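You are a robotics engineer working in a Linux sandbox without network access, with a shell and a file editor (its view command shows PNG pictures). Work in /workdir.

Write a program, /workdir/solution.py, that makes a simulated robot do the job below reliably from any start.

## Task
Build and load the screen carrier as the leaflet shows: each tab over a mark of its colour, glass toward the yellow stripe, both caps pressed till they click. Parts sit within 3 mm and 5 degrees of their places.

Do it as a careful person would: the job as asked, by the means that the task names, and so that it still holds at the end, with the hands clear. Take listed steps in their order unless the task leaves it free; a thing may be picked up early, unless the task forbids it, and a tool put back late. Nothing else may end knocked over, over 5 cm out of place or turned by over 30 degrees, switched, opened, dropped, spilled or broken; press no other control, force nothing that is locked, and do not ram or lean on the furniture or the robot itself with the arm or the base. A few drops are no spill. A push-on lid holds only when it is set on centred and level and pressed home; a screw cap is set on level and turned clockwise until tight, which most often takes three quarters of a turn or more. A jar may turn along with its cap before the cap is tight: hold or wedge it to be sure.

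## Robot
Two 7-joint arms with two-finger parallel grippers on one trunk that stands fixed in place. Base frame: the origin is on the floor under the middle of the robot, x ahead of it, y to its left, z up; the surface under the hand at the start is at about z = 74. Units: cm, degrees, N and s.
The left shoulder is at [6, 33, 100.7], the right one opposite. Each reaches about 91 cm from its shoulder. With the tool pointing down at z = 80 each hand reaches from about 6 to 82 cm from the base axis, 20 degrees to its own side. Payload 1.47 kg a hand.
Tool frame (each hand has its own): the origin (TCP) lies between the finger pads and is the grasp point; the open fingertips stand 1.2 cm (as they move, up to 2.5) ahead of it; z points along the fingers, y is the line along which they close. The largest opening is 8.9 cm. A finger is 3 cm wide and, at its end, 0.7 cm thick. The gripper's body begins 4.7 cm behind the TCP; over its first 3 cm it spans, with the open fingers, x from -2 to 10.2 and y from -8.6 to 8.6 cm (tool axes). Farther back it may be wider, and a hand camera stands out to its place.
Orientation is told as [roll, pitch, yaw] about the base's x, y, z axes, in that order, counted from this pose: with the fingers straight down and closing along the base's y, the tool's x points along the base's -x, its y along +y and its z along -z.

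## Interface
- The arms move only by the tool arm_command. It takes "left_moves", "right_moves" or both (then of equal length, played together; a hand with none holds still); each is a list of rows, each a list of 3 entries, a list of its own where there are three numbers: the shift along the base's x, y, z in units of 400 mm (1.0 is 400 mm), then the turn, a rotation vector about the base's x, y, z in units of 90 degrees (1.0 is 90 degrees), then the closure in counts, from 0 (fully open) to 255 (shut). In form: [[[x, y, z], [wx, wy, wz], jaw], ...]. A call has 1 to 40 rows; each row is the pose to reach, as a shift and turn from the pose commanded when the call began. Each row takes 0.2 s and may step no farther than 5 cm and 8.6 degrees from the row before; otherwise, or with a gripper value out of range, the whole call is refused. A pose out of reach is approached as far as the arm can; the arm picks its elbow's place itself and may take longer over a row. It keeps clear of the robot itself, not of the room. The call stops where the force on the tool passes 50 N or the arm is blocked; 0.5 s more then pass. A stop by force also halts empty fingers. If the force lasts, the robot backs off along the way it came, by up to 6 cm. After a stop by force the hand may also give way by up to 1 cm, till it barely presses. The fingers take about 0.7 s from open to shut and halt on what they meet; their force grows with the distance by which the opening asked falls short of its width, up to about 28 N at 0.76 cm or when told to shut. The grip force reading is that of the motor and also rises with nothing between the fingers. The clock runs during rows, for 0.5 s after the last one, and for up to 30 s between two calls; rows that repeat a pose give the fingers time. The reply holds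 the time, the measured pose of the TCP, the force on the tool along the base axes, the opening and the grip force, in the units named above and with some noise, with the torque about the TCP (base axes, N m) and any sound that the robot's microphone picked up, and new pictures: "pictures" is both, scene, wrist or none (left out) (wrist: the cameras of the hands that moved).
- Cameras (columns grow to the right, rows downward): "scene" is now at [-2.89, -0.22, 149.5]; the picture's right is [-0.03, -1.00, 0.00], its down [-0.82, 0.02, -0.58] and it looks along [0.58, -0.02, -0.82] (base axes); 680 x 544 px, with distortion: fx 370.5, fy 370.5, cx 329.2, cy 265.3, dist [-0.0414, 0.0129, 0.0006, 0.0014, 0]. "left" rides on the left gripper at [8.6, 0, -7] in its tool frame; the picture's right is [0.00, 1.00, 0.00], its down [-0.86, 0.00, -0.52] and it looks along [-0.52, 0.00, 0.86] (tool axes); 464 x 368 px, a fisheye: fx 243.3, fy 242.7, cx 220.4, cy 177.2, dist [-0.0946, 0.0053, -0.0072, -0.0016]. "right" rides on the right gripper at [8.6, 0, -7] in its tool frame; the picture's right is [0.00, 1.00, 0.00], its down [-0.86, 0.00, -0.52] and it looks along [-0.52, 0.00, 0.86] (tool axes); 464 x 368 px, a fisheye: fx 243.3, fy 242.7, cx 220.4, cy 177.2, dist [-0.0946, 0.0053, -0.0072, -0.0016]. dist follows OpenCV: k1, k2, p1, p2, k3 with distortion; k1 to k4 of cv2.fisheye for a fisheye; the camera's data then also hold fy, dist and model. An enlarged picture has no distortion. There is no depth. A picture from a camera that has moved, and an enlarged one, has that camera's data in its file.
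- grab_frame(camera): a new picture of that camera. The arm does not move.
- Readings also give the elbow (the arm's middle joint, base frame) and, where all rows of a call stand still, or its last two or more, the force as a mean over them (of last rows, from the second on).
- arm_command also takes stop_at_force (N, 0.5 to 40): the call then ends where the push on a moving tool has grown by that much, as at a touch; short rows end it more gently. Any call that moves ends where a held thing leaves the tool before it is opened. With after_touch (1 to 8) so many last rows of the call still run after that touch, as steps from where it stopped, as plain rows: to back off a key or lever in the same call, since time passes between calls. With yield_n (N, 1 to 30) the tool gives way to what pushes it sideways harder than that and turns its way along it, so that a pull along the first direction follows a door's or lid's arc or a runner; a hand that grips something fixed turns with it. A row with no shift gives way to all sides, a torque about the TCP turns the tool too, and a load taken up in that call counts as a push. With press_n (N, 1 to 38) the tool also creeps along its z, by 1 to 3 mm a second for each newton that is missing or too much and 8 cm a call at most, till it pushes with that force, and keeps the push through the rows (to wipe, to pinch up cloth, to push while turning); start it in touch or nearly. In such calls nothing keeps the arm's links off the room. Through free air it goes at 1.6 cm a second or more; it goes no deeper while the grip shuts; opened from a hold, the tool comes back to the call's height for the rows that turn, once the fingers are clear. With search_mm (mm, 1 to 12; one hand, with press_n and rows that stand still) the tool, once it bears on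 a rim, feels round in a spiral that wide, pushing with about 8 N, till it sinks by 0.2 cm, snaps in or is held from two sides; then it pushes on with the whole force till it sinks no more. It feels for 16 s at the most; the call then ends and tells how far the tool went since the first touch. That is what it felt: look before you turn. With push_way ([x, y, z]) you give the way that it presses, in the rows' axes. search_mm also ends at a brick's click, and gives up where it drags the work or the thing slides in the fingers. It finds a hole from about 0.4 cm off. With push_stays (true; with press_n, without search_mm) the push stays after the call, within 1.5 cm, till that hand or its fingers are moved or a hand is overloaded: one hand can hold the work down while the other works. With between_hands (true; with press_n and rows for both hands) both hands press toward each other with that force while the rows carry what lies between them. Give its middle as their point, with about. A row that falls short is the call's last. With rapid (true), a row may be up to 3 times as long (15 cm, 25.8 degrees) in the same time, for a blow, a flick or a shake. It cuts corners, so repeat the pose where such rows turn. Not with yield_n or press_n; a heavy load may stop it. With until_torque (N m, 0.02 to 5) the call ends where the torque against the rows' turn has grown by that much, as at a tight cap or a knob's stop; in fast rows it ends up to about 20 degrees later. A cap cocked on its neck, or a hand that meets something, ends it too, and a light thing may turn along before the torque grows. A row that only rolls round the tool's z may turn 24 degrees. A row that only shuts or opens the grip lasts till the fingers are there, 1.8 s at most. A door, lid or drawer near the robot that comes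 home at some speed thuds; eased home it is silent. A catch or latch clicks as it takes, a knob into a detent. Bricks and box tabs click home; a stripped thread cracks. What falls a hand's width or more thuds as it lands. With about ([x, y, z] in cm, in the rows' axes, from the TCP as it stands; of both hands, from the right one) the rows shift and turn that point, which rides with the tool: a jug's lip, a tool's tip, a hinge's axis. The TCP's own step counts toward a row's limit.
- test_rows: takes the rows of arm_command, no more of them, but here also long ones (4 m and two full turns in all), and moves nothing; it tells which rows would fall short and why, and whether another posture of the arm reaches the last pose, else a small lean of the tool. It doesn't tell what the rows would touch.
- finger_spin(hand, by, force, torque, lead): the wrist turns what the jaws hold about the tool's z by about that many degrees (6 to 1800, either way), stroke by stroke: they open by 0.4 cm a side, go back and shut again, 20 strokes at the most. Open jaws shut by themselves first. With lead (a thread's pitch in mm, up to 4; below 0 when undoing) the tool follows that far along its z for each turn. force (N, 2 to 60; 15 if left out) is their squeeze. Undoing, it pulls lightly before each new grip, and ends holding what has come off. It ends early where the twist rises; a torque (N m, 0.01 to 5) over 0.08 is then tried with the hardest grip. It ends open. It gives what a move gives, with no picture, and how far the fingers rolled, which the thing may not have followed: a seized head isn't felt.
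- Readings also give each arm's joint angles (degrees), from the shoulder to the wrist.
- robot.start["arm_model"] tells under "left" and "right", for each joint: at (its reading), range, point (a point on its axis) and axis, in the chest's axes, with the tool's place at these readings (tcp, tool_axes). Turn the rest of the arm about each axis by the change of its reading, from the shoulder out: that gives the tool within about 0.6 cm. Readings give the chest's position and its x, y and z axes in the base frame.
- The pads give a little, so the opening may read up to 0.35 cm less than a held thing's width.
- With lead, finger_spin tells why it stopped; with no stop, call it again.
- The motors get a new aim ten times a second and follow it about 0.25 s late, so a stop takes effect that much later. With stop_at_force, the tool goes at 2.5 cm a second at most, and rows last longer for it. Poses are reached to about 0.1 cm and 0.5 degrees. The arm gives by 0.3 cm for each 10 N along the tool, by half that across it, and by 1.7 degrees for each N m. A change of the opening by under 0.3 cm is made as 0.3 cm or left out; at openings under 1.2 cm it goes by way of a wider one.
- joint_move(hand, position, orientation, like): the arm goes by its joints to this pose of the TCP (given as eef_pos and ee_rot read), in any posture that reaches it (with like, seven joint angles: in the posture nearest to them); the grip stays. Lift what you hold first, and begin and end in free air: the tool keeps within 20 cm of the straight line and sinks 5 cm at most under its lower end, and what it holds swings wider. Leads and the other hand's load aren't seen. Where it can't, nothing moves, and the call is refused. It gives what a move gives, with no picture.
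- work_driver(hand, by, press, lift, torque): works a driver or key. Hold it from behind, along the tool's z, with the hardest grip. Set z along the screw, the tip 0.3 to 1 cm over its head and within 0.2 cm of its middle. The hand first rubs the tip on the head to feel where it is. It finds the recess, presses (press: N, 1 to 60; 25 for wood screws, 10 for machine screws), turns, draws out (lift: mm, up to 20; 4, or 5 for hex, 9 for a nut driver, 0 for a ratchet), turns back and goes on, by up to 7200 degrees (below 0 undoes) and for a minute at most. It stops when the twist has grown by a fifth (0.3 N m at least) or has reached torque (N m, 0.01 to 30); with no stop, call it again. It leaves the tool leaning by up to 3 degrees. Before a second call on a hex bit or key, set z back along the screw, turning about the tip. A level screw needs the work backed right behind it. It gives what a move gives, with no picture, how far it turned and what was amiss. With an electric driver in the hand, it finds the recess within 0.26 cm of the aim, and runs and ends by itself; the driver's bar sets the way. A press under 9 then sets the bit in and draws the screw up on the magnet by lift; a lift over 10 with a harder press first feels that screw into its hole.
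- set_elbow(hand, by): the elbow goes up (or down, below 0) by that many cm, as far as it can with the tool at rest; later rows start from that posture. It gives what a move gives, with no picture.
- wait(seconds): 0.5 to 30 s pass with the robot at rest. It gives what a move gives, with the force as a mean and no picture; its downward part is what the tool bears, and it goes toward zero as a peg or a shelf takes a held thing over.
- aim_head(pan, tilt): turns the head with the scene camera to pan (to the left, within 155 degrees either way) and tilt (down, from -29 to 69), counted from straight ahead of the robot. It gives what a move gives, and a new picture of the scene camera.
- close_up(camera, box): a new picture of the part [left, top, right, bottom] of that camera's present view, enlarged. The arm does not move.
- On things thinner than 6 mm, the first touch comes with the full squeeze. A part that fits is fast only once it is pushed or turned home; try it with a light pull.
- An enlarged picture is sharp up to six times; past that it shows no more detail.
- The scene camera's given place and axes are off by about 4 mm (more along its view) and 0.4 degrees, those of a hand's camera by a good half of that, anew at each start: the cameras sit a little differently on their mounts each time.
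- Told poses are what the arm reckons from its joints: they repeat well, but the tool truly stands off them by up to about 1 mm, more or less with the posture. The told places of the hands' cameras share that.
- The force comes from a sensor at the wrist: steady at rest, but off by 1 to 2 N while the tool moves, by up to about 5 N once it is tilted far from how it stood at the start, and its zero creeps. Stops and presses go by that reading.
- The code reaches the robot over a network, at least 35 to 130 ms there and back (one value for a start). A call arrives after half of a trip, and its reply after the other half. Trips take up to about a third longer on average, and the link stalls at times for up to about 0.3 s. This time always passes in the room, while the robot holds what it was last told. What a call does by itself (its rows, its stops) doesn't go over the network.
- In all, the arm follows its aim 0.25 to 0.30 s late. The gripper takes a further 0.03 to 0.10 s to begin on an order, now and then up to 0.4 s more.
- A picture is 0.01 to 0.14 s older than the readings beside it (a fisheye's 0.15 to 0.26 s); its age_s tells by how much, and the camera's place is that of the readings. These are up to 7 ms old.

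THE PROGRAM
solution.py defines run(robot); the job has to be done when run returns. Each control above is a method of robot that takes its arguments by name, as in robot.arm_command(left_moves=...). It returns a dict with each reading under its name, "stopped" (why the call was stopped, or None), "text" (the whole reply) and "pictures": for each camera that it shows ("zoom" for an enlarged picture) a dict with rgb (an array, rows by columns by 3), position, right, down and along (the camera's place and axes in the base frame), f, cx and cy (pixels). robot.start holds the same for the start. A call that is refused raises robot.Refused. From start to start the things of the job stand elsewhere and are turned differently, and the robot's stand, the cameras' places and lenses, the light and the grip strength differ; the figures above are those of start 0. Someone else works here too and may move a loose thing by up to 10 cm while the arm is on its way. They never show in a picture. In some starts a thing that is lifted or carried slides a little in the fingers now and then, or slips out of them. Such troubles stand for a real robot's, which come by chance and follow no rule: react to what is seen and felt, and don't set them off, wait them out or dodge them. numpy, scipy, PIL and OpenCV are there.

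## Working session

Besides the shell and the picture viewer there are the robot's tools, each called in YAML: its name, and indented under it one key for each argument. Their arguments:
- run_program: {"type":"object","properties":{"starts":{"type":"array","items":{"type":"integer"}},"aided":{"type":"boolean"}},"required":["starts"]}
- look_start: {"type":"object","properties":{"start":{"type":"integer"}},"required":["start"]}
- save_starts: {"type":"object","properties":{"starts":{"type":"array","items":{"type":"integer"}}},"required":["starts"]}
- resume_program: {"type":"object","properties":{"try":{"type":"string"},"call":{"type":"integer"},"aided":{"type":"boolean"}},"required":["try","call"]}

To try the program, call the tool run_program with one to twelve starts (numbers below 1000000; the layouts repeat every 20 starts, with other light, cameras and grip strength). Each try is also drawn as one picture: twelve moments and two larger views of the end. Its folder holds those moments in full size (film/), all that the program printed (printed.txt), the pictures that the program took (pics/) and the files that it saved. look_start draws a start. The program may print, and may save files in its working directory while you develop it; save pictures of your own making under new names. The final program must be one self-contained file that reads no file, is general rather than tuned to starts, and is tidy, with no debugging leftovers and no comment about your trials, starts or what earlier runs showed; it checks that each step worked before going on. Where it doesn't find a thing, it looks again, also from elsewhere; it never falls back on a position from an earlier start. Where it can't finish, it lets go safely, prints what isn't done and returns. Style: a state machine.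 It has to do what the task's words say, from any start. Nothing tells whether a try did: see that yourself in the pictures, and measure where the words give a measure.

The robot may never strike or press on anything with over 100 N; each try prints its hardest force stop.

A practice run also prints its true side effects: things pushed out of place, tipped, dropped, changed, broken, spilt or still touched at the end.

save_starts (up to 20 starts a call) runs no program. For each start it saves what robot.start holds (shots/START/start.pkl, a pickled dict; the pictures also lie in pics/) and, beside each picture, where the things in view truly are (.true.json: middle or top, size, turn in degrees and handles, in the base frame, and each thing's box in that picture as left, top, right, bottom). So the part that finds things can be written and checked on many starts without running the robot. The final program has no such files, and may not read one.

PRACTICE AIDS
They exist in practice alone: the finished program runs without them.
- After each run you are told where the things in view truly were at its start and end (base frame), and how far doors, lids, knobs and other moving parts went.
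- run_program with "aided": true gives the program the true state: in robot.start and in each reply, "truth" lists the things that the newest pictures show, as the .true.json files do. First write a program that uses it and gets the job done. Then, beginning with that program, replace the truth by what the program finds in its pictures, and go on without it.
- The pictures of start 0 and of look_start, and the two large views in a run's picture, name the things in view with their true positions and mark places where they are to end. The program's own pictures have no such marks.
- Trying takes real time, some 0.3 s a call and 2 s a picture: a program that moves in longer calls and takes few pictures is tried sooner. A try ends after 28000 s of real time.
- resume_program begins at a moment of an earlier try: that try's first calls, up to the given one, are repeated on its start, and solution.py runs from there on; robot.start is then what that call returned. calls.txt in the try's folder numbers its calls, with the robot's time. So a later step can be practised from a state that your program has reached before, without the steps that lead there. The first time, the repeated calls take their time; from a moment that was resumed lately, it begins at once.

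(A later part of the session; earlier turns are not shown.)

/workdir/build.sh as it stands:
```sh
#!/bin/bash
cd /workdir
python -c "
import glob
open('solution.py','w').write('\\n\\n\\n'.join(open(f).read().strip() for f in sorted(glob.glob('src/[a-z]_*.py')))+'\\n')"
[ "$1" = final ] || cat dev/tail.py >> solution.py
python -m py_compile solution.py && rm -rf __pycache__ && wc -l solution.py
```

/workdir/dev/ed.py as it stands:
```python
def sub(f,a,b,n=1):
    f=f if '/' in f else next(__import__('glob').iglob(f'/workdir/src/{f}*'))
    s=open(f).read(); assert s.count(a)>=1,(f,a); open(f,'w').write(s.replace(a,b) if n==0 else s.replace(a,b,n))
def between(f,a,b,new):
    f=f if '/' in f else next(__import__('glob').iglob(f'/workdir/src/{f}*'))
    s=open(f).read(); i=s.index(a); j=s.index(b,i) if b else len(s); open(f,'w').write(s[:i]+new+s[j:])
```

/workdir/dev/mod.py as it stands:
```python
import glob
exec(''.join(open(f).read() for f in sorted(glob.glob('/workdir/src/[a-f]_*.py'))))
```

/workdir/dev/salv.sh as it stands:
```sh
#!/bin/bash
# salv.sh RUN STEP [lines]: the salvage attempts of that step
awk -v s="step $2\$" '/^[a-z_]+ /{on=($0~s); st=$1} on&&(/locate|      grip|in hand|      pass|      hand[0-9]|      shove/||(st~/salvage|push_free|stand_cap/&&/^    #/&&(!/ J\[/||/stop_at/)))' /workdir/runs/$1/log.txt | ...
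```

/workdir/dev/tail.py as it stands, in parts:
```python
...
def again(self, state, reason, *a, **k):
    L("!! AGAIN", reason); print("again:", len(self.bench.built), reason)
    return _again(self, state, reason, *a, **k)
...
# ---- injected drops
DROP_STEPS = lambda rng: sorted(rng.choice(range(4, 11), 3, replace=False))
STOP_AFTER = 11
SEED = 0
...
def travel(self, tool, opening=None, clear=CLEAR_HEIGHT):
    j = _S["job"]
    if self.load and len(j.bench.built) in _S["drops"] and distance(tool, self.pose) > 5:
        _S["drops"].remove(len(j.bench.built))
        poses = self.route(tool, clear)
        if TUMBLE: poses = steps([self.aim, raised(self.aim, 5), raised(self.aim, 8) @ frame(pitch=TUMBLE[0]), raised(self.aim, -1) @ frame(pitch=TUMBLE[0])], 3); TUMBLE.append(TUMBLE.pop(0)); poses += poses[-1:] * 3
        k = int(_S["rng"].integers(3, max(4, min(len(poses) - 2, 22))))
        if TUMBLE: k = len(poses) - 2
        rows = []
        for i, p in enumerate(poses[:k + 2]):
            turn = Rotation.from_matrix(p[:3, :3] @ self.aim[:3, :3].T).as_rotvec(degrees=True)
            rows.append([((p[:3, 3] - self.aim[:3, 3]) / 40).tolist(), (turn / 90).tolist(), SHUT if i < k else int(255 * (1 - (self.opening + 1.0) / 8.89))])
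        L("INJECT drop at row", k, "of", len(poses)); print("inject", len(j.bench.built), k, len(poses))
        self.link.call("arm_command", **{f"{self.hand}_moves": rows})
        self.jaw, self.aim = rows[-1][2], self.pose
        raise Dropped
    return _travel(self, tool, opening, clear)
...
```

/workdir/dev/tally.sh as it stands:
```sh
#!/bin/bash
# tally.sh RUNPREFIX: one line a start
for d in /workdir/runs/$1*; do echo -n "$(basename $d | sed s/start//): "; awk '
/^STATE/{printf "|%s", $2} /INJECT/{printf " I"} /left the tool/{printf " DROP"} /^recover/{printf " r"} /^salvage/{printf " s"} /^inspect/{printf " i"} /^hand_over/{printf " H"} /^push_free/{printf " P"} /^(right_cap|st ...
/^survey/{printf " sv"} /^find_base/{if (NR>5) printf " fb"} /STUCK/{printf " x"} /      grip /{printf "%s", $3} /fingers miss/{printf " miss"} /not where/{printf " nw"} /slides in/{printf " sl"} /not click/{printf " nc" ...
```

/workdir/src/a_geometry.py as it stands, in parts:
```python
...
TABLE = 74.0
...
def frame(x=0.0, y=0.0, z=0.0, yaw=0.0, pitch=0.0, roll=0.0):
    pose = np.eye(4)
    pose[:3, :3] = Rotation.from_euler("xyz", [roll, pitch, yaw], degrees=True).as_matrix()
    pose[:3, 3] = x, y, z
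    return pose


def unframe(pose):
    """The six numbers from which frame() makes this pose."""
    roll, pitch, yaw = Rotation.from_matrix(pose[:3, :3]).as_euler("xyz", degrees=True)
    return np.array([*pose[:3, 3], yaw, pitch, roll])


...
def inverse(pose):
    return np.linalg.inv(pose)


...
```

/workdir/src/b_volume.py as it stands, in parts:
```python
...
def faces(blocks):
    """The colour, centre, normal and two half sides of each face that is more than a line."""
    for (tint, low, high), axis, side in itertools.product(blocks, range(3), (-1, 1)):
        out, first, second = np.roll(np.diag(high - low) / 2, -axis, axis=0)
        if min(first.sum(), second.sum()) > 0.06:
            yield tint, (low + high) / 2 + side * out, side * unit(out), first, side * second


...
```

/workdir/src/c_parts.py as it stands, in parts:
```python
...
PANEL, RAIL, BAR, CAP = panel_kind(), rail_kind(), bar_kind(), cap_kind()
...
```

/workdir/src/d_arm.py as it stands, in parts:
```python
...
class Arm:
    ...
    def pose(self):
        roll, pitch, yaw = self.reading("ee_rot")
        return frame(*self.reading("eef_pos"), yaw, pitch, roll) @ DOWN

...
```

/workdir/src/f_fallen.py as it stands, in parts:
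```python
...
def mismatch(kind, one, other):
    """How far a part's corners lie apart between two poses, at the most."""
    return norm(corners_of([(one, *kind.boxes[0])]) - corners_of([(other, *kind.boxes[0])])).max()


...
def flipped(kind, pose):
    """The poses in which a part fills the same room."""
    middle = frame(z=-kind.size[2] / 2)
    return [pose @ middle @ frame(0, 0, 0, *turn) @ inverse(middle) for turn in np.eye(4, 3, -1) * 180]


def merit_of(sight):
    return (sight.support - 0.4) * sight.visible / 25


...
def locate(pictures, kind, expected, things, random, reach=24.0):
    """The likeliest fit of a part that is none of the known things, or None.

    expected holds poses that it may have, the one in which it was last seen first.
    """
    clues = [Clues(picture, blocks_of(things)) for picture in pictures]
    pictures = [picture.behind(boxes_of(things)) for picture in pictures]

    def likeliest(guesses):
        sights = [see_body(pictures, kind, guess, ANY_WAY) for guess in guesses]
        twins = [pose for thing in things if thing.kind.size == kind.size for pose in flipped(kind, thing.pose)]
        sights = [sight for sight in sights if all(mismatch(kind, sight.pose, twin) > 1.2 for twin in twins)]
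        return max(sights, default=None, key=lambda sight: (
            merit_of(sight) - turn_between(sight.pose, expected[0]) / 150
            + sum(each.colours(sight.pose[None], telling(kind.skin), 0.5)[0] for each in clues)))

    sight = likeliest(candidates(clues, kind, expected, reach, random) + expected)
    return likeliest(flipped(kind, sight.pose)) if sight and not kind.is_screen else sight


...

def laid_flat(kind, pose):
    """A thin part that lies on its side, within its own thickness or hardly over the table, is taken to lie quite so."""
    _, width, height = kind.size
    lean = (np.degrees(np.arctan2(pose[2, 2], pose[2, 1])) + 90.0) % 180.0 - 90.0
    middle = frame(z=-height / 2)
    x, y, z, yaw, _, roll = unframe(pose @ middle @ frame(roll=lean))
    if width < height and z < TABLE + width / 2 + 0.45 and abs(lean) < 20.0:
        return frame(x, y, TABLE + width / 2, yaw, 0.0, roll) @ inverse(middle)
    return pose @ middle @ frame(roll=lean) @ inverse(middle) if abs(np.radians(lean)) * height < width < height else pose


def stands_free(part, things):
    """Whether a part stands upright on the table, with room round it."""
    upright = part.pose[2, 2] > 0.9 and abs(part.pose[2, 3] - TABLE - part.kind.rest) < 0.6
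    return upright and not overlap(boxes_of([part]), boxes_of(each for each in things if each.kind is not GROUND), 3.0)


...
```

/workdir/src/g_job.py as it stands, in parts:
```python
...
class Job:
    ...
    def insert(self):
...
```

```bash
cd /workdir && bash dev/salv.sh 039_start64 6 90 | grep -v " n1 \| n9 \| n2 \| n11 \|aim_head" | cut -c1-130
```

```text
 locate case1 sup 0.81 of 511 at [62.2 -23.0 76.1 13.4 1.3 75.5] truth [-0.17 0.09 -0.15] tilt 77 own 76
 grip right c86.5 span 0.3 ov 8.1 tip [-7.4 -0.1 -3.7] dir [0.9 -0.4 -0.3] at [52.21 -22.31 76.50] [0.8 0.4 -0.5]
 shove right c12.4 [71.8 -17.7 77.8 -76.6 15.0 0.0] [-9 -2 0]
 #181 r n15 [71.75 -17.60 77.32] [-0.1 14.8 -76.9] F [0.5 0.3 0.0] o 0.0 saf3.5 
 #182 r n34 [67.56 -18.68 77.43] [-0.1 14.8 -77.0] F [0.5 0.1 -0.4] o 0.0 saf2.0 row 17 : STOP
 locate case2 sup 0.80 of 485 at [59.3 -23.4 75.9 11.6 -0.7 75.1] truth [-0.14 0.13 -0.14] tilt 76 own 75
 grip right c99.0 span 0.3 ov 10.2 tip [-7.8 0.1 -3.7] dir [0.7 -0.3 -0.6] at [49.50 -23.14 76.13] [0.6 0.7 -0.5]
 shove right c21.4 [68.7 -20.3 78.3 -78.4 15.0 0.0] [-5 -0 0]
 #202 r n15 [68.67 -20.36 77.90] [0.0 14.6 -78.6] F [0.3 0.4 0.2] o 0.0 saf3.5 
 #203 r n21 [67.60 -20.39 77.94] [0.0 14.6 -78.6] F [0.6 -0.3 0.0] o 0.0 saf2.0 row 6 : STOP
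 locate case3 sup 0.74 of 315 at [59.2 -23.5 76.0 11.0 1.0 77.0] truth [-0.16 -0.08 -0.13] tilt 76 own 77
 grip right c65.3 span 0.3 ov 6.5 tip [-7.8 0.1 -3.7] dir [0.7 -0.3 -0.6] at [49.42 -23.11 76.58] [0.6 0.7 -0.5]
 shove right c19.7 [69.1 -18.6 77.8 -79.0 15.0 0.0] [-5 -1 0]
 #224 r n15 [69.05 -18.54 77.37] [-0.1 14.9 -79.3] F [0.7 0.2 -0.3] o 0.0 saf3.5 
 #225 r n21 [67.14 -18.93 77.39] [-0.2 14.9 -79.3] F [0.6 0.3 0.0] o 0.0 saf2.0 row 9 : STOP
 locate case4 sup 0.79 of 475 at [58.9 -23.7 75.9 10.6 -0.7 74.6] truth [-0.18 0.11 -0.18] tilt 76 own 75
 grip right c93.1 span 0.3 ov 9.8 tip [-7.8 0.1 -3.7] dir [0.7 -0.3 -0.6] at [49.10 -23.19 76.16] [0.6 0.7 -0.5]
 shove left c24.8 [48.9 -23.1 78.1 100.6 15.0 0.0] [9 2 0]
 #246 l n15 [48.89 -23.05 77.75] [0.2 15.0 100.5] F [-0.8 0.6 -0.2] o 0.0 saf3.5 
 #247 l n34 [58.69 -21.19 77.69] [0.2 14.9 100.5] F [-0.6 0.5 -0.1] o 0.0 saf2.0 
 locate case5 sup 0.64 of 494 at [60.6 -22.8 74.6 14.1 -2.5 99.9] truth [-0.62 -0.94 0.09] tilt 90 own 100
 grip right c46.8 span 7.4 ov 2.5 tip [6.9 -0.5 -3.7] dir [0.3 -1.0 -0.0] at [65.76 -18.14 77.37] [0.3 0.2 -0.9]
 shove right c14.7 [69.4 -17.6 78.4 -75.9 15.0 0.0] [-9 -1 0]
 #265 r n15 [69.36 -17.59 77.95] [-0.3 15.0 -75.8] F [0.4 0.3 0.1] o 0.0 saf3.5 
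 #266 r n34 [59.33 -18.23 77.92] [-0.2 15.0 -75.9] F [0.4 0.4 0.0] o 0.0 saf2.0 
 locate case6 sup 0.60 of 444 at [60.1 -23.0 74.3 12.8 2.0 95.9] truth [-0.12 -0.49 -0.03] tilt 90 own 96
 grip right c76.8 span 7.4 ov 4.6 tip [6.9 -0.5 -3.7] dir [0.3 -1.0 -0.0] at [65.49 -18.21 76.37] [0.2 0.1 -1.0]
 shove right c18.9 [49.5 -20.4 77.9 -77.2 15.0 -0.0] [9 2 0]
 #287 r n17 [49.44 -20.45 76.90] [0.0 15.0 -77.3] F [0.4 0.6 0.4] o 0.0 saf3.5 
 #288 r n34 [59.26 -18.21 76.94] [0.0 15.0 -77.3] F [0.5 0.5 0.0] o 0.0 saf7.0 
 locate case7 sup 0.86 of 512 at [68.9 -21.3 74.1 10.9 -0.4 88.3] truth [-0.16 0.06 -0.12] tilt 90 own 88
 grip right c16.7 span 7.4 ov 0.6 tip [6.9 -0.5 -3.7] dir [0.3 -1.0 -0.0] at [74.38 -16.47 76.08] [0.3 0.0 -1.0]
 #307 r n15 [74.30 -16.44 76.05] [0.0 14.8 -169.4] F [0.2 0.0 0.0] o 8.88 saf3.5 row 15 : STOP
 shove ways [-0 -2 4] [-0 -2 1] [3 -3 8] [-1 -1 2]
 #309 r n10 [74.24 -17.42 78.35] [-0.1 14.9 -169.4] F [0.5 0.2 -0.6] o 0.64 saf7.0 row 5 : the held thing left the tool; the comma
 locate case8 sup 0.85 of 503 at [69.0 -21.5 74.2 10.9 -0.2 87.9] truth [-0.18 0.02 -0.12] tilt 90 own 88
 grip right c23.7 span 7.4 ov 0.4 tip [6.9 -0.5 -3.7] dir [0.3 -1.0 -0.0] at [74.41 -16.66 76.08] [0.3 0.0 -1.0]
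 #320 r n15 [74.39 -16.69 75.76] [0.0 15.0 -169.1] F [0.2 -0.2 -0.1] o 8.88 saf3.5 row 15 : STOP
 shove ways [2 -2 4] [1 -1 2] [3 -3 8] [1 -1 1]
 #322 r n10 [75.98 -18.32 80.66] [0.1 15.2 -169.2] F [0.2 0.4 -0.4] o 7.47 saf7.0 
 #323 r n8 [75.93 -18.29 84.17] [0.1 15.2 -169.1] F [0.1 -0.1 -0.6] o 7.47 saf7.0 
 hand1 0.85/81 moved [-0.3 -0.1 0.0 1.3 0.1 0.6] truth [0.11 0.04 -0.16] -0.1
 hand2 0.74/101 moved [-0.2 0.0 -0.1 1.0 -0.5 -0.9] truth [-0.13 -0.11 0.08] 0.2
 in hand [6.5 1.9 -3.7 -166.0 0.0 90.0] truth [-0.04 -0.09 0.02] -0.3 -> hand_over
 pass c0.0 tip [0.0 0.0 -1.7] dir [0.0 0.0 -1.0] A [0.0 0.9 -0.5] B [43.70 0.35 106.65] [0.4 -0.4 -0.8]
 hand3 0.77/87 moved [-0.2 -0.0 -0.2 -0.0 -0.6 -0.8] truth [0.24 0.11 -0.14] -0.2
 hand4 0.68/240 moved [0.3 0.1 -0.2 -0.6 -0.5 0.8] truth [-0.23 -0.14 -0.15] 0.6
 in hand [-0.0 -0.0 1.0 -0.0 0.5 0.0] truth [0.02 0.01 -0.15] -0.0 -> align
```

```bash
cd /workdir && python - <<'E'
import sys; sys.path.insert(0,'dev')
from ed import *
between('f_fallen','def laid_flat','def stands_free','''def laid_flat(kind, pose):
    """A part that lies on its side, but for a little, is taken to lie quite so."""
    _, width, height = kind.size
    lean = (np.degrees(np.arctan2(pose[2, 2], pose[2, 1])) + 90.0) % 180.0 - 90.0
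    middle = frame(z=-height / 2)
    if kind is not CAP and mismatch(kind, pose, on_table(kind, pose)) < 0.8:
        return on_table(kind, pose)
    return pose @ middle @ frame(roll=lean) @ inverse(middle) if abs(np.radians(lean)) * height < width < height else pose


''')
sub('f_fallen','def merit_of','''def on_table(kind, pose):
    """The nearest pose in which a long part lies on the table with one of its long faces."""
    middle = frame(z=-kind.size[2] / 2)
    x, y, _, yaw, _, roll = unframe(pose @ middle)
    quarters = round(roll / 90)
    return frame(x, y, TABLE + kind.size[2 - quarters % 2] / 2, yaw, 0.0, 90 * quarters) @ inverse(middle)


def merit_of''')
sub('f_fallen','''    return likeliest(flipped(kind, sight.pose)) if sight and not kind.is_screen else sight
''','''    sight = sight and likeliest([sight.pose, on_table(kind, sight.pose)])
    return likeliest(flipped(kind, sight.pose)) if sight and not kind.is_screen else sight
''')
E
./build.sh; cat dev/cases.py | head -50
```

```text
2656 solution.py
import sys,glob,pickle; sys.path.insert(0,'/workdir/dev')
from mod import *
from PIL import Image
KINDS={k.name:k for k in [BASE,HOLDER,PANEL,RAIL,BAR,CAP,*SCREENS.values()]}
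def pic(d):
    p=Picture.__new__(Picture); p.__dict__.update(d); p.rgb=p.rgb.astype(np.float32); p.tints={}; return p
def load(f):
    d=pickle.load(open(f,'rb')); P=lambda l:[Part(KINDS[n],p) for n,p in l]
    b=Bench(); b.base,b.holder,b.leaflet,b.built,b.todo,b.loose=d['base'],d['holder'],d['leaflet'],P(d['built']),P(d['todo']),P(d['loose'])
    b.rack=d.get('rack'); d['bench']=b; d['pictures']=[pic(x) for x in d['pictures']]; d['head']=d['head'] and pic(d['head']); d['kind']=KINDS[d['part'][0]]
    d['name']=f.split('/')[-2].replace('start','')+f.split('/')[-1][4:-4].replace('1','').rjust(0)
    return d
def files(pats): return [f for p in pats.split(',') for f in sorted(glob.glob(f'/workdir/runs/{p}/case*.pkl'))]
def grid(ims,cols,f='/workdir/view/a.png'):
    h=max(i.shape[0] for i in ims); w=max(i.shape[1] for i in ims)
    ims=[np.pad(i,((0,h-i.shape[0]),(0,w-i.shape[1]),(0,0))) for i in ims]; ims+=[ims[0]*0]*(-len(ims)%cols)
    Image.fromarray(np.vstack([np.hstack(ims[k:k+cols]) for k in range(0,len(ims),cols)])).save(f)
if __name__=='__main__':
    ims=[]; which=[int(k) for k in sys.argv[2].split(',')]
    for f in files(sys.argv[1]):
        d=load(f)
        for k in which:
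            im=d['pictures'][k].rgb.astype(np.uint8)[:300].copy(); cv2.putText(im,d['name'],(4,16),0,.6,(255,0,255),2); ims.append(im)
    grid(ims,4)
```

```bash
cd /workdir && python - <<'E'
import sys; sys.path.insert(0,'dev')
from ed import *
T='/workdir/dev/tail.py'
sub(T,'''; print("again:", len(self.bench.built), reason)''','')
sub(T,'''; print("inject", len(j.bench.built), k, len(poses))''','')
sub(T,'''DROP_STEPS = lambda rng: sorted(rng.choice(range(4, 11), 3, replace=False))
STOP_AFTER = 11''','''DROP_STEPS = lambda rng: [0, 1, 2, 3]
STOP_AFTER = 4''')
E
./build.sh
```

```text
2656 solution.py
```

run_program:
  starts: [68,69,70,71,72,73]
  aided: true

```text
start 68: the program ran to its end; ended at 374 s after 135 calls; force stops 0; side effects: none; picture: runs/040_start68/film.png
truly, at the start (base frame, cm): carrier base middle [67.1, 1.0, 74.8], turned -99.0 degrees; ribbed side panel middle [65.3, 30.8, 77.8], turned -105.0 degrees; notched cross rail middle [63.5, 23.8, 77.3], turned -15.0 degrees; ribbed side panel middle [64.4, 27.1, 77.8], turned -105.0 degrees; notched cross rail middle [62.5, 20.1, 77.3], turned -15.0 degrees; keeper bar middle [67.8, 45.4, 74.5], turned 67.0 degrees; green-tabbed screen middle [69.6, -23.1, 78.9], turned -84.0 degrees; green-tabbed screen middle [60.9, -23.9, 78.9], turned -84.0 degrees; green-tabbed screen middle [75.3, -22.5, 78.9], turned 96.0 degrees; purple-tabbed screen middle [58.0, -24.2, 79.0], turned -84.0 degrees; purple-tabbed screen middle [66.7, -23.4, 79.0], turned 96.0 degrees; red-tabbed screen middle [63.8, -23.7, 79.1], turned -84.0 degrees; red-tabbed screen middle [72.5, -22.8, 79.1], turned -84.0 degrees; locking cap middle [61.4, -41.5, 74.8], turned 20.0 degrees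; locking cap middle [50.4, -22.5, 74.8], turned -123.0 degrees; slotted panel holder middle [64.0, 25.6, 74.7], turned -105.0 degrees
truly, at the end (base frame, cm): carrier base middle [58.3, 2.5, 74.8], turned -98.0 degrees; ribbed side panel middle [72.8, -47.7, 74.6], turned 0.0 degrees; notched cross rail middle [63.5, 23.7, 77.3], turned -15.0 degrees; ribbed side panel middle [64.4, 27.2, 77.8], turned -105.0 degrees; notched cross rail middle [62.5, 20.1, 77.3], turned -15.0 degrees; keeper bar middle [67.8, 45.4, 74.5], turned 67.0 degrees; green-tabbed screen middle [69.6, -23.1, 78.9], turned -84.0 degrees; green-tabbed screen middle [60.9, -23.9, 78.9], turned -84.0 degrees; green-tabbed screen middle [75.3, -22.5, 78.9], turned 96.0 degrees; purple-tabbed screen middle [58.0, -24.2, 79.0], turned -84.0 degrees; purple-tabbed screen middle [66.7, -23.4, 79.0], turned 96.0 degrees; red-tabbed screen middle [63.8, -23.7, 79.1], turned -84.0 degrees; red-tabbed screen middle [72.5, -22.8, 79.1], turned -84.0 degrees; locking cap middle [61.4, -41.5, 74.8], turned 20.0 degrees; locking cap middle [50.4, -22.5, 74.8], turned -123.0 degrees
Stopped because the left arm does not get to where it is needed. Not done: side panel, side panel, cross rail, cross rail, red screen, red screen, purple screen, purple screen, green screen, green screen, green screen, keeper bar, cap, cap

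start 69: the program ran to its end; ended at 809 s after 305 calls; force stops 0; side effects: none; picture: runs/040_start69/film.png
truly, at the start (base frame, cm): carrier base middle [59.2, 5.0, 74.8], turned -91.0 degrees; ribbed side panel middle [62.1, 31.1, 77.8], turned -95.0 degrees; notched cross rail middle [61.5, 23.8, 77.3], turned -5.0 degrees; ribbed side panel middle [61.8, 27.3, 77.8], turned -95.0 degrees; notched cross rail middle [61.2, 20.0, 77.3], turned -5.0 degrees; keeper bar middle [68.7, 49.9, 74.5], turned -31.0 degrees; green-tabbed screen middle [61.7, -20.7, 78.9], turned -104.0 degrees; green-tabbed screen middle [53.2, -18.6, 78.9], turned -104.0 degrees; green-tabbed screen middle [67.3, -22.1, 78.9], turned 76.0 degrees; purple-tabbed screen middle [50.4, -17.9, 79.0], turned -104.0 degrees; purple-tabbed screen middle [58.9, -20.0, 79.0], turned 76.0 degrees; red-tabbed screen middle [56.1, -19.3, 79.1], turned -104.0 degrees; red-tabbed screen middle [64.5, -21.4, 79.1], turned -104.0 degrees; locking cap middle [72.5, -36.8, 74.8], turned -57.0 degrees; locking cap middle [52.8, -36.5, 74.8], turned 26.0 degrees; slotted screen holder middle [58.9, -20.0, 75.1], turned -104.0 degrees
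truly, at the end (base frame, cm): carrier base middle [58.9, 5.0, 74.8], turned -90.0 degrees; ribbed side panel middle [58.9, 13.3, 77.9], turned -90.0 degrees; notched cross rail middle [49.6, 4.9, 82.6], turned 90.0 degrees; ribbed side panel middle [59.0, -3.4, 77.9], turned 90.0 degrees; notched cross rail middle [68.4, 5.0, 82.6], turned -90.0 degrees; keeper bar middle [68.7, 49.9, 74.5], turned -31.0 degrees; green-tabbed screen middle [61.7, -20.7, 78.9], turned -104.0 degrees; green-tabbed screen middle [53.2, -18.6, 78.9], turned -104.0 degrees; green-tabbed screen middle [67.3, -22.1, 78.9], turned 76.0 degrees; purple-tabbed screen middle [50.4, -17.9, 79.0], turned -104.0 degrees; purple-tabbed screen middle [58.9, -20.0, 79.0], turned 76.0 degrees; red-tabbed screen middle [56.1, -19.3, 79.1], turned -104.0 degrees; red-tabbed screen middle [64.5, -21.4, 79.1], turned -104.0 degrees; locking cap middle [72.5, -36.8, 74.8], turned -57.0 degrees; locking cap middle [52.8, -36.5, 74.8], turned 26.0 degrees; slotted panel holder middle [61.6, 25.5, 74.7], turned -95.0 degrees

start 70: the program ran to its end; ended at 762 s after 289 calls; force stops 0; side effects: none; picture: runs/040_start70/film.png
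truly, at the start (base frame, cm): carrier base middle [68.7, 2.7, 74.8], turned -83.0 degrees; ribbed side panel middle [70.4, 29.5, 77.8], turned -91.0 degrees; notched cross rail middle [70.2, 22.2, 77.3], turned -1.0 degrees; ribbed side panel middle [70.3, 25.7, 77.8], turned -91.0 degrees; notched cross rail middle [70.2, 18.4, 77.3], turned -1.0 degrees; keeper bar middle [64.6, 41.9, 74.5], turned 95.0 degrees; green-tabbed screen middle [73.8, -22.2, 78.9], turned -82.0 degrees; green-tabbed screen middle [65.2, -23.4, 78.9], turned -82.0 degrees; green-tabbed screen middle [79.6, -21.4, 78.9], turned 98.0 degrees; purple-tabbed screen middle [62.3, -23.8, 79.0], turned -82.0 degrees; purple-tabbed screen middle [70.9, -22.6, 79.0], turned 98.0 degrees; red-tabbed screen middle [68.1, -23.0, 79.1], turned -82.0 degrees; red-tabbed screen middle [76.7, -21.8, 79.1], turned -82.0 degrees; locking cap middle [53.1, -20.0, 74.8], turned -131.0 degrees; locking cap middle [64.2, -45.6, 74.8], turned 26.0 degrees; slotted screen holder middle [70.9, -22.6, 75.1], turned -82.0 degrees
truly, at the end (base frame, cm): carrier base middle [58.8, 1.9, 74.8], turned -83.0 degrees; ribbed side panel middle [57.8, 10.1, 77.9], turned -83.0 degrees; notched cross rail middle [49.5, 0.7, 82.6], turned 97.0 degrees; ribbed side panel middle [59.9, -6.4, 77.9], turned 97.0 degrees; notched cross rail middle [68.2, 3.1, 82.6], turned -82.0 degrees; keeper bar middle [64.6, 41.9, 74.5], turned 95.0 degrees; green-tabbed screen middle [69.9, -22.8, 78.9], turned -82.0 degrees; green-tabbed screen middle [61.3, -23.9, 78.9], turned -82.0 degrees; green-tabbed screen middle [76.0, -22.0, 78.9], turned 98.0 degrees; purple-tabbed screen middle [58.4, -24.3, 79.0], turned -82.0 degrees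; purple-tabbed screen middle [67.1, -23.2, 79.0], turned 98.0 degrees; red-tabbed screen middle [64.2, -23.6, 79.1], turned -82.0 degrees; red-tabbed screen middle [72.8, -22.4, 79.1], turned -82.0 degrees; locking cap middle [53.0, -14.8, 74.8], turned -137.0 degrees; locking cap middle [64.2, -45.6, 74.8], turned 26.0 degrees; slotted panel holder middle [70.3, 24.1, 74.7], turned -91.0 degrees

start 71: the program ran to its end; ended at 473 s after 156 calls; force stops 0; side effects: carrier wall on the floor; picture: runs/040_start71/film.png
truly, at the start (base frame, cm): carrier base middle [65.8, -4.4, 74.8], turned -74.0 degrees; ribbed side panel middle [68.8, 23.6, 77.8], turned -88.0 degrees; notched cross rail middle [69.0, 16.3, 77.3], turned 2.0 degrees; ribbed side panel middle [68.9, 19.8, 77.8], turned -88.0 degrees; notched cross rail middle [69.2, 12.5, 77.3], turned 2.0 degrees; keeper bar middle [60.3, 41.5, 74.5], turned -137.0 degrees; green-tabbed screen middle [73.9, -30.1, 78.9], turned -92.0 degrees; green-tabbed screen middle [65.2, -29.8, 78.9], turned -92.0 degrees; green-tabbed screen middle [79.7, -30.4, 78.9], turned 88.0 degrees; purple-tabbed screen middle [62.3, -29.7, 79.0], turned -92.0 degrees; purple-tabbed screen middle [71.0, -30.0, 79.0], turned 88.0 degrees; red-tabbed screen middle [68.1, -29.9, 79.1], turned -92.0 degrees; red-tabbed screen middle [76.8, -30.3, 79.1], turned -92.0 degrees; locking cap middle [73.4, -45.0, 74.8], turned -8.0 degrees; locking cap middle [56.5, -32.9, 74.8], turned 32.0 degrees; slotted screen holder middle [71.0, -30.0, 75.1], turned -92.0 degrees
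truly, at the end (base frame, cm): carrier base middle [60.6, -5.1, 74.8], turned -74.0 degrees; ribbed side panel middle [32.4, 17.6, 0.5], turned 19.0 degrees; notched cross rail middle [69.0, 16.3, 77.3], turned 2.0 degrees; ribbed side panel middle [58.4, 2.9, 77.9], turned -74.0 degrees; notched cross rail middle [69.2, 12.5, 77.3], turned 2.0 degrees; keeper bar middle [60.3, 41.5, 74.5], turned -137.0 degrees; green-tabbed screen middle [70.2, -30.0, 78.9], turned -93.0 degrees; green-tabbed screen middle [61.5, -29.7, 78.9], turned -93.0 degrees; green-tabbed screen middle [76.3, -30.3, 78.9], turned 87.0 degrees; purple-tabbed screen middle [58.6, -29.6, 79.0], turned -93.0 degrees; purple-tabbed screen middle [67.3, -29.9, 79.0], turned 87.0 degrees; red-tabbed screen middle [64.7, -29.8, 79.1], turned -93.0 degrees; red-tabbed screen middle [73.4, -30.2, 79.1], turned -93.0 degrees; locking cap middle [73.4, -45.0, 74.8], turned -8.0 degrees; locking cap middle [55.6, -32.9, 74.8], turned 31.0 degrees
Stopped because the side panel is lost from sight. Not done: side panel, cross rail, cross rail, red screen, red screen, purple screen, purple screen, green screen, green screen, green screen, keeper bar, cap, cap

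start 72: the program ran to its end; ended at 615 s after 251 calls; force stops 0; side effects: carrier rail was dropped, not set down; carrier wall was dropped, not set down; carrier rail was dropped, not set down; picture: runs/040_start72/film.png
truly, at the start (base frame, cm): carrier base middle [65.4, 11.5, 74.8], turned 171.0 degrees; ribbed side panel middle [71.5, 41.5, 77.8], turned -92.0 degrees; notched cross rail middle [71.3, 34.2, 77.3], turned -2.0 degrees; ribbed side panel middle [71.4, 37.7, 77.8], turned -92.0 degrees; notched cross rail middle [71.2, 30.4, 77.3], turned -2.0 degrees; keeper bar middle [66.1, 56.9, 74.5], turned -31.0 degrees; green-tabbed screen middle [72.0, -15.6, 78.9], turned -99.0 degrees; green-tabbed screen middle [63.4, -14.2, 78.9], turned -99.0 degrees; green-tabbed screen middle [77.7, -16.5, 78.9], turned 81.0 degrees; purple-tabbed screen middle [60.5, -13.7, 79.0], turned -99.0 degrees; purple-tabbed screen middle [69.1, -15.1, 79.0], turned 81.0 degrees; red-tabbed screen middle [66.2, -14.7, 79.1], turned -99.0 degrees; red-tabbed screen middle [74.8, -16.0, 79.1], turned -99.0 degrees; locking cap middle [87.5, -15.6, 74.8], turned 68.0 degrees; locking cap middle [66.2, -29.4, 74.8], turned 106.0 degrees; slotted screen holder middle [69.1, -15.1, 75.1], turned -99.0 degrees
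truly, at the end (base frame, cm): carrier base middle [58.9, 11.6, 74.8], turned 171.0 degrees; ribbed side panel middle [67.1, 10.3, 77.9], turned 171.0 degrees; notched cross rail middle [57.4, 2.3, 82.6], turned -9.0 degrees; ribbed side panel middle [50.6, 12.8, 77.9], turned -9.0 degrees; notched cross rail middle [60.3, 20.9, 82.6], turned -8.0 degrees; keeper bar middle [66.1, 56.9, 74.5], turned -31.0 degrees; green-tabbed screen middle [68.1, -14.9, 78.9], turned -99.0 degrees; green-tabbed screen middle [59.6, -13.5, 78.9], turned -99.0 degrees; green-tabbed screen middle [73.9, -15.8, 78.9], turned 81.0 degrees; purple-tabbed screen middle [56.7, -13.0, 79.0], turned -99.0 degrees; purple-tabbed screen middle [65.3, -14.4, 79.0], turned 81.0 degrees; red-tabbed screen middle [62.4, -14.0, 79.1], turned -99.0 degrees; red-tabbed screen middle [71.0, -15.3, 79.1], turned -99.0 degrees; locking cap middle [87.5, -15.6, 74.8], turned 68.0 degrees; locking cap middle [66.2, -29.4, 74.8], turned 106.0 degrees; slotted panel holder middle [71.4, 36.1, 74.7], turned -92.0 degrees

start 73: the program ran to its end; ended at 657 s after 259 calls; force stops 0; side effects: none; picture: runs/040_start73/film.png
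truly, at the start (base frame, cm): carrier base middle [49.3, -4.8, 74.8], turned 179.0 degrees; ribbed side panel middle [44.8, 24.7, 77.8], turned -77.0 degrees; notched cross rail middle [46.4, 17.6, 77.3], turned 13.0 degrees; ribbed side panel middle [45.6, 21.0, 77.8], turned -77.0 degrees; notched cross rail middle [47.2, 13.9, 77.3], turned 13.0 degrees; keeper bar middle [44.4, 40.3, 74.5], turned -87.0 degrees; green-tabbed screen middle [43.2, -29.7, 78.9], turned -98.0 degrees; green-tabbed screen middle [34.6, -28.5, 78.9], turned -98.0 degrees; green-tabbed screen middle [49.0, -30.4, 78.9], turned 82.0 degrees; purple-tabbed screen middle [31.7, -28.1, 79.0], turned -98.0 degrees; purple-tabbed screen middle [40.3, -29.3, 79.0], turned 82.0 degrees; red-tabbed screen middle [37.5, -28.9, 79.1], turned -98.0 degrees; red-tabbed screen middle [46.1, -30.0, 79.1], turned -98.0 degrees; locking cap middle [66.5, -29.7, 74.8], turned -114.0 degrees; locking cap middle [46.5, -44.8, 74.8], turned -86.0 degrees; slotted screen holder middle [40.3, -29.3, 75.1], turned -98.0 degrees
truly, at the end (base frame, cm): carrier base middle [49.3, -4.8, 74.8], turned 179.0 degrees; ribbed side panel middle [41.0, -4.6, 77.9], turned -1.0 degrees; notched cross rail middle [49.2, -14.1, 82.6], turned -1.0 degrees; ribbed side panel middle [57.6, -4.9, 77.9], turned 179.0 degrees; notched cross rail middle [49.5, 4.6, 82.6], turned -1.0 degrees; keeper bar middle [44.4, 40.3, 74.5], turned -87.0 degrees; green-tabbed screen middle [43.2, -29.7, 78.9], turned -98.0 degrees; green-tabbed screen middle [34.6, -28.5, 78.9], turned -98.0 degrees; green-tabbed screen middle [49.0, -30.4, 78.9], turned 82.0 degrees; purple-tabbed screen middle [31.7, -28.1, 79.0], turned -98.0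 degrees; purple-tabbed screen middle [40.3, -29.3, 79.0], turned 82.0 degrees; red-tabbed screen middle [37.5, -28.9, 79.1], turned -98.0 degrees; red-tabbed screen middle [46.1, -30.0, 79.1], turned -98.0 degrees; locking cap middle [66.5, -29.7, 74.8], turned -114.0 degrees; locking cap middle [46.5, -44.8, 74.8], turned -86.0 degrees; slotted panel holder middle [46.0, 19.2, 74.7], turned -78.0 degrees
```

```bash
cd /workdir && bash dev/tally.sh 040; grep -n "INJECT" runs/040_start68/log.txt runs/040_start71/log.txt runs/040_start72/log.txt; tail -32 runs/040_start68/log.txt | sed 's/ M \[[^]]*\]//' | cut -c1-210
```

```text
040_68: |0 I r sc52.8 P r sc53.0 P r sc9.7 i H GIVE UP the left arm does not get to where it is needed
040_69: |0 I r sc28.2 P r sc11.6 i H i H i|1 I r sc7.7 i H i|2 I r sc8.3 i H i|3 I r sc12.6 i H i|4
040_70: |0 I r sc7.7 i H i|1 I r sc7.1 i H i|2 I r sc0.6 i|3 I r sc7.3 i H i r sc0.0 i|4
040_71: |0 I r sc0.0 i|1 r sc2.5 i I r GIVE UP the side panel is lost from sight
040_72: |0 sv I r sc9.2 i H i|1 I r sc1.6 i|2 I r sc0.6 i|3 I r sc9.0 i H i|4
040_73: |0 nw I r sc8.0 i H i|1 I r sc7.7 i H i|2 I r sc7.5 i H i|3 I r sc0.6 i|4
runs/040_start68/log.txt:89:INJECT drop at row 9 of 15
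runs/040_start71/log.txt:104:INJECT drop at row 6 of 15
runs/040_start71/log.txt:175:INJECT drop at row 11 of 14
runs/040_start72/log.txt:114:INJECT drop at row 10 of 21
runs/040_start72/log.txt:206:INJECT drop at row 3 of 19
runs/040_start72/log.txt:272:INJECT drop at row 6 of 17
runs/040_start72/log.txt:337:INJECT drop at row 4 of 11
    #112 t321 r n18 [49.97 -9.90 105.98] [-0.2 0.0 -89.8] F [0.0 -0.1 -1.4] o 1.12 J[-19 5 49 97 -4 79 -59]    
    #113 aim_head {'pan': 0.0, 'tilt': 48.0} 
      held truth: rel [0.31 -0.10 -0.10] yaw -0.2 tilt 3 own 180
      held truth: rel [0.31 -0.10 -0.10] yaw -0.2 tilt 3 own 180
      hand1 0.62/123 0.32/244 0.70/128 0.22/238 moved [-0.1 -0.0 0.2 -0.2 -0.7 0.6] truth [0.36 -0.09 -0.31] -0.4
    #115 t329 r n22 [50.02 -9.93 106.07] [-0.1 0.1 105.5] F [0.1 0.0 -1.3] o 1.12 J[-9 4 38 98 -3 79 104]    
    #116 t330 r n5 [49.95 -9.89 106.04] [0.0 0.1 90.1] F [-0.1 0.1 -1.4] o 1.12     
    #117 aim_head {'pan': 0.0, 'tilt': 48.0} 
      held truth: rel [0.11 -0.07 -0.06] yaw -0.1 tilt 2 own 180
      held truth: rel [0.11 -0.07 -0.06] yaw -0.1 tilt 2 own 180
      hand2 0.61/243 0.85/124 0.72/247 0.68/156 moved [0.2 0.2 -0.0 -0.1 -0.6 -0.2] truth [-0.16 -0.25 -0.04] -0.2
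      in hand [-8.9 -0.0 1.4 0.0 0.6 0.0] truth [0.00 -0.07 0.15] -0.1 -> hand_over
hand_over side panel step 0
      pass c4.5 tip [2.5 0.0 -3.2] dir [0.0 0.0 -1.0] A [0.3 -0.0 -1.0] B [43.71 -2.47 105.26] [0.3 -0.0 -1.0]
    #119 t339 r n26 [45.36 8.82 107.59] [15.5 2.0 -101.2] F [-0.1 0.0 -2.1] o 1.12 J[2 20 61 87 -32 78 -12]    
    #120 set_elbow {'hand': 'left', 'by': 20.0}  t340 [35.95 57.01 101.95] J[-34 -18 -4 127 -1 72 2]
    #121 t344 l n25 [39.48 18.21 111.96] [-4.4 9.4 127.7] F [9.4 23.1 -1.6] o 3.08 J[0 -31 16 122 11 78 -38] OOR   
    #122 t345 l n11 [39.54 18.22 112.07] [-4.3 9.0 128.2] F [9.6 22.9 0.5] o 3.08 J[0 -31 17 121 11 79 -37] OOR   
    #123 t346 l n3 [39.54 18.22 112.07] [-4.3 9.0 128.3] F [9.6 23.1 0.3] o 3.08 J[0 -31 17 121 11 79 -37] OOR   
    REFUSED joint_move it found no way there; nothing moved
    #124 t347 l n11 [39.54 18.22 112.06] [-4.3 9.0 128.3] F [9.6 23.3 0.5] o 3.08 J[0 -31 17 121 11 79 -37] OOR   
    #125 t348 l n3 [39.54 18.22 112.07] [-4.3 9.0 128.3] F [9.6 23.2 0.3] o 3.08 J[0 -31 17 121 11 79 -37] OOR   
    REFUSED joint_move it found no way there; nothing moved
GIVE UP the left arm does not get to where it is needed
    #126 t354 r n26 [69.51 -38.98 83.81] [0.1 0.0 -90.0] F [-0.2 -0.1 -1.4] o 1.09 J[-34 48 41 80 -33 64 -78]    
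    #127 t358 r n21 [69.57 -38.95 81.93] [0.1 -0.6 -90.1] F [0.1 0.0 -1.4] o 1.09 J[-33 49 40 80 -34 62 -77]  {'stop_at_force': 3.0} row 20 (right hand): force changed by as much as was asked; the comman 
    #128 t360 r n2 [69.56 -38.93 81.93] [0.1 0.0 -90.0] F [0.1 0.0 -0.1] o 3.04     
    #129 t361 r n6 [69.50 -38.97 86.93] [0.1 0.0 -90.0] F [0.1 0.0 -0.2] o 3.04     
    #130 t366 l n18 [35.49 55.89 101.94] [-2.6 -1.8 -145.0] F [0.1 0.4 0.3] o 3.08 J[-35 -19 -1 127 -3 74 -0]    
    #131 t367 l n5 [35.97 56.93 102.06] [-0.4 -0.1 -140.1] F [0.0 0.0 0.4] o 3.08     
    #132 set_elbow {'hand': 'right', 'by': 20.0}  t368 [69.53 -39.02 86.93] J[-21 40 22 79 -16 64 -87]
    #133 t374 r n24 [35.95 -56.94 102.02] [-0.1 0.2 140.2] F [-0.1 0.0 -0.2] o 3.04 J[-42 -18 3 127 1 71 0]    
```

View /workdir/runs/040_start68/film.png

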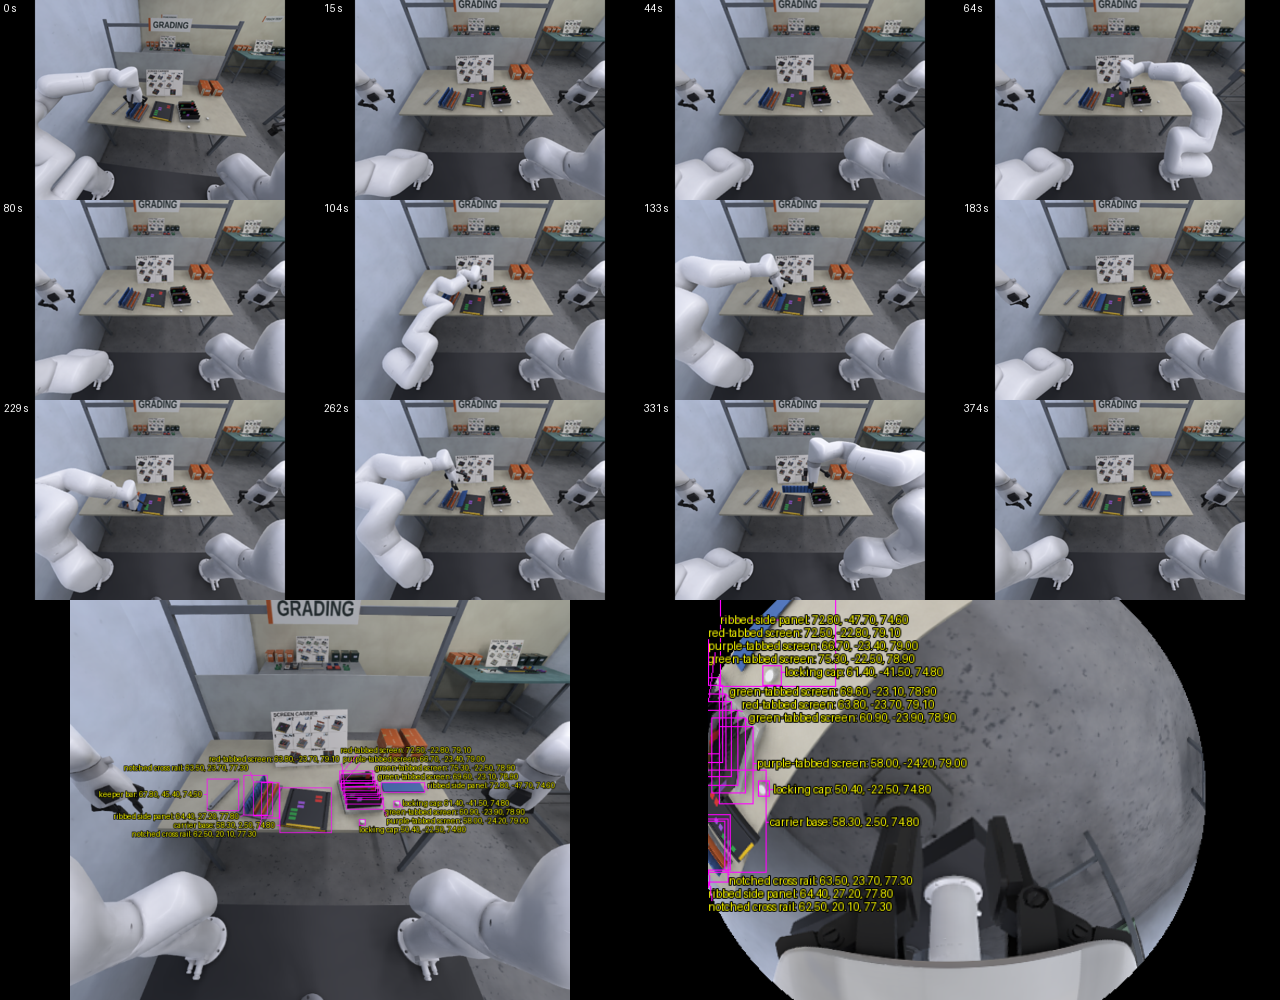

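```bash
cd /workdir && sed -n 133,182p runs/040_start71/log.txt | sed 's/ M \[[^]]*\]//; s/-0\.00/0/g; s/0\.00/0/g' | grep -v "aim_head\|held truth" | cut -c1-170
```

```text
      hand2 0.69/127 0.21/224 0.71/127 0.34/233 moved [0.0 0.1 -0.2 0.1 0.3 1.0] truth [0.07 -0.19 0.24] 0.0
      in hand [-0.1 0.0 -0.5 0.0 -0.3 -0.0] truth [0.01 -0.02 0.17] 0.1 -> align
align side panel step 0
    #87 t216 l n17 [58.39 3.04 82.52] [-0.1 -0.6 -164.6] F [0.1 0.1 -0.6] o 1.08 J[34 35 -5 92 4 53 43]    
      load moved [-0.02 0.01 0.21 -0.07 0.11 0] truth [0.04 0.01 -0.04] -0.3 tilt 0
      fit20 pic88 group sup 0.95 of 172 moved [0.06 -0.03 0 0.05 0 0] at [60.65 -5.08 74.00 15.44] 
insert side panel step 0
    #89 t217 l n2 [58.63 3.04 82.72] [0.0 1.5 -164.6] F [-0.2 0.1 -0.7] o 1.08     
    #90 t218 l n1 [58.63 3.03 82.56] [0.0 1.5 -164.6] F [-0.3 0.1 -0.8] o 1.08     
    #91 t221 l n11 [58.49 2.96 80.53] [0.1 -0.4 -164.4] F [-1.7 1.7 5.9] o 1.08 J[33 37 -4 93 4 51 43]  {'stop_at_force': 10.0}  
      short ok
release side panel step 0
    #92 t222 l n2 [58.50 2.93 80.41] [0.1 -0.4 -164.5] F [0.0 0.3 0.8] o 2.04     
    #93 t223 l n5 [58.46 2.96 84.68] [0.1 -0.4 -164.4] F [0.0 0.0 0.4] o 2.04     
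check side panel step 0
    #94 t225 l n4 [58.47 2.96 89.20] [0.2 -0.4 -164.4] F [0.0 0.2 0.3] o 8.88     
      fit21 pic95 group sup 0.94 of 278 moved [-0.02 0.04 0 0.07 0 0] at [60.62 -5.04 74.00 15.50] 
      panel sup 1.00 of 120 off [-0.02 0.16] truth [0.04 -0.06 0.07] tilt 1
      fit22 pic95 side panel sup 1.00 of 120 moved [-0.02 0 0.06 0 -0.01 0] at [58.47 2.86 81.19 -164.50] truth [0.06 -0.06 0.01] 0.5 tilt 1
secure side panel step 0
STATE 1 call 95
choose side panel step 1
      plan left 130.1 [-2.5 0.0 -0.7 0.0 0.0 0.0] [-2.5 0.0 -0.7 0.0 0.0 0.0]
recover side panel step 1
    #96 t229 l n17 [71.63 31.81 96.16] [14.9 0.0 171.2] F [-0.2 0.1 0.4] o 8.88 J[-3 44 -2 54 16 85 -16]    
    #98 t233 l n16 [59.94 26.73 96.21] [14.9 -0.4 -98.7] F [0.1 0.0 0.9] o 8.88 J[22 4 -16 118 3 43 85]    
    #100 t238 l n22 [62.52 22.23 97.10] [-4.5 11.3 95.2] F [0.3 0.5 0.3] o 8.88 J[10 15 -3 100 12 59 -83]    
    #101 t241 l n9 [63.26 20.98 97.33] [-13.0 -7.6 52.2] F [0.1 0.2 0.8] o 8.88     
    #103 t245 l n16 [70.69 18.33 97.30] [-13.0 -7.5 141.9] F [0.0 0.4 0.8] o 8.88 J[25 46 -14 50 -4 86 -24]    
      locate case2 sup 0.73 of 801 at [68.9 23.5 81.0 -178.1 0.1 -1.8] truth [0.11 0.04 0.09] tilt 1 own 2
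!! AGAIN the side panel cannot be taken up again
salvage side panel step 1
      grip left c2.5 span 1.1 ov 0.0 tip [-4.5 0.0 -3.2] dir [0.0 0.0 -1.0] at [73.45 23.80 79.90] [0.0 0.0 -1.0]
    #105 t271 l n11 [73.46 23.78 84.85] [0.0 -0.2 -178.3] F [0.5 0.4 1.2] o 2.36 J[16 51 -14 62 12 69 4]    
    #106 t274 l n13 [73.45 23.77 79.81] [0.0 -0.2 -178.3] F [-0.1 0.0 0.9] o 2.36 J[16 54 -14 64 12 63 4]  {'stop_at_force': 3.5}  
    #107 t276 l n2 [73.45 23.77 79.84] [0.0 -0.2 -178.3] F [-0.2 0.4 0.6] o 1.12     
      shove ways [0 0 9] [-0 -0 5] [-3 3 8] [-0 -4 8]
    #108 t280 l n18 [73.49 23.79 88.88] [0.0 -0.1 -178.3] F [0.3 0.3 -0.7] o 1.12 J[15 50 -14 58 11 74 5]  {'stop_at_force': 7.0}  
    #109 t282 l n2 [73.48 23.78 89.84] [0.0 -0.1 -178.3] F [-0.3 0.3 -0.3] o 1.12   {'stop_at_force': 7.0}  
inspect side panel step 1
INJECT drop at row 11 of 14
    #110 t285 l n13 [50.02 9.91 105.87] [0.1 -0.1 90.0] F [0.5 0.5 0.6] o 2.16 J[28 4 0 98 -0 79 -62]    ['heard: thud']
recover side panel step 1
    #111 t289 l n13 [55.29 21.81 96.35] [14.8 -0.2 157.1] F [0.5 0.4 0.6] o 8.88 J[16 10 -10 105 17 70 -23]    ['heard: thud']
    #113 t293 l n16 [42.67 19.75 96.34] [14.9 0.2 -113.0] F [0.4 0.0 0.7] o 8.88 J[13 -26 6 147 5 44 83]    
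    #115 t298 l n22 [44.08 14.75 97.19] [-4.5 11.3 80.9] F [0.5 0.1 0.5] o 8.88 J[49 -16 -26 133 4 54 -77]    
    #116 t301 l n9 [44.47 13.28 97.37] [-13.1 -7.6 38.0] F [-0.1 0.3 1.0] o 8.88     
    #118 t304 l n12 [55.15 10.53 98.26] [-7.7 -13.1 97.9] F [-0.2 0.3 0.7] o 8.88 J[48 15 -20 97 -11 70 -50]    
```

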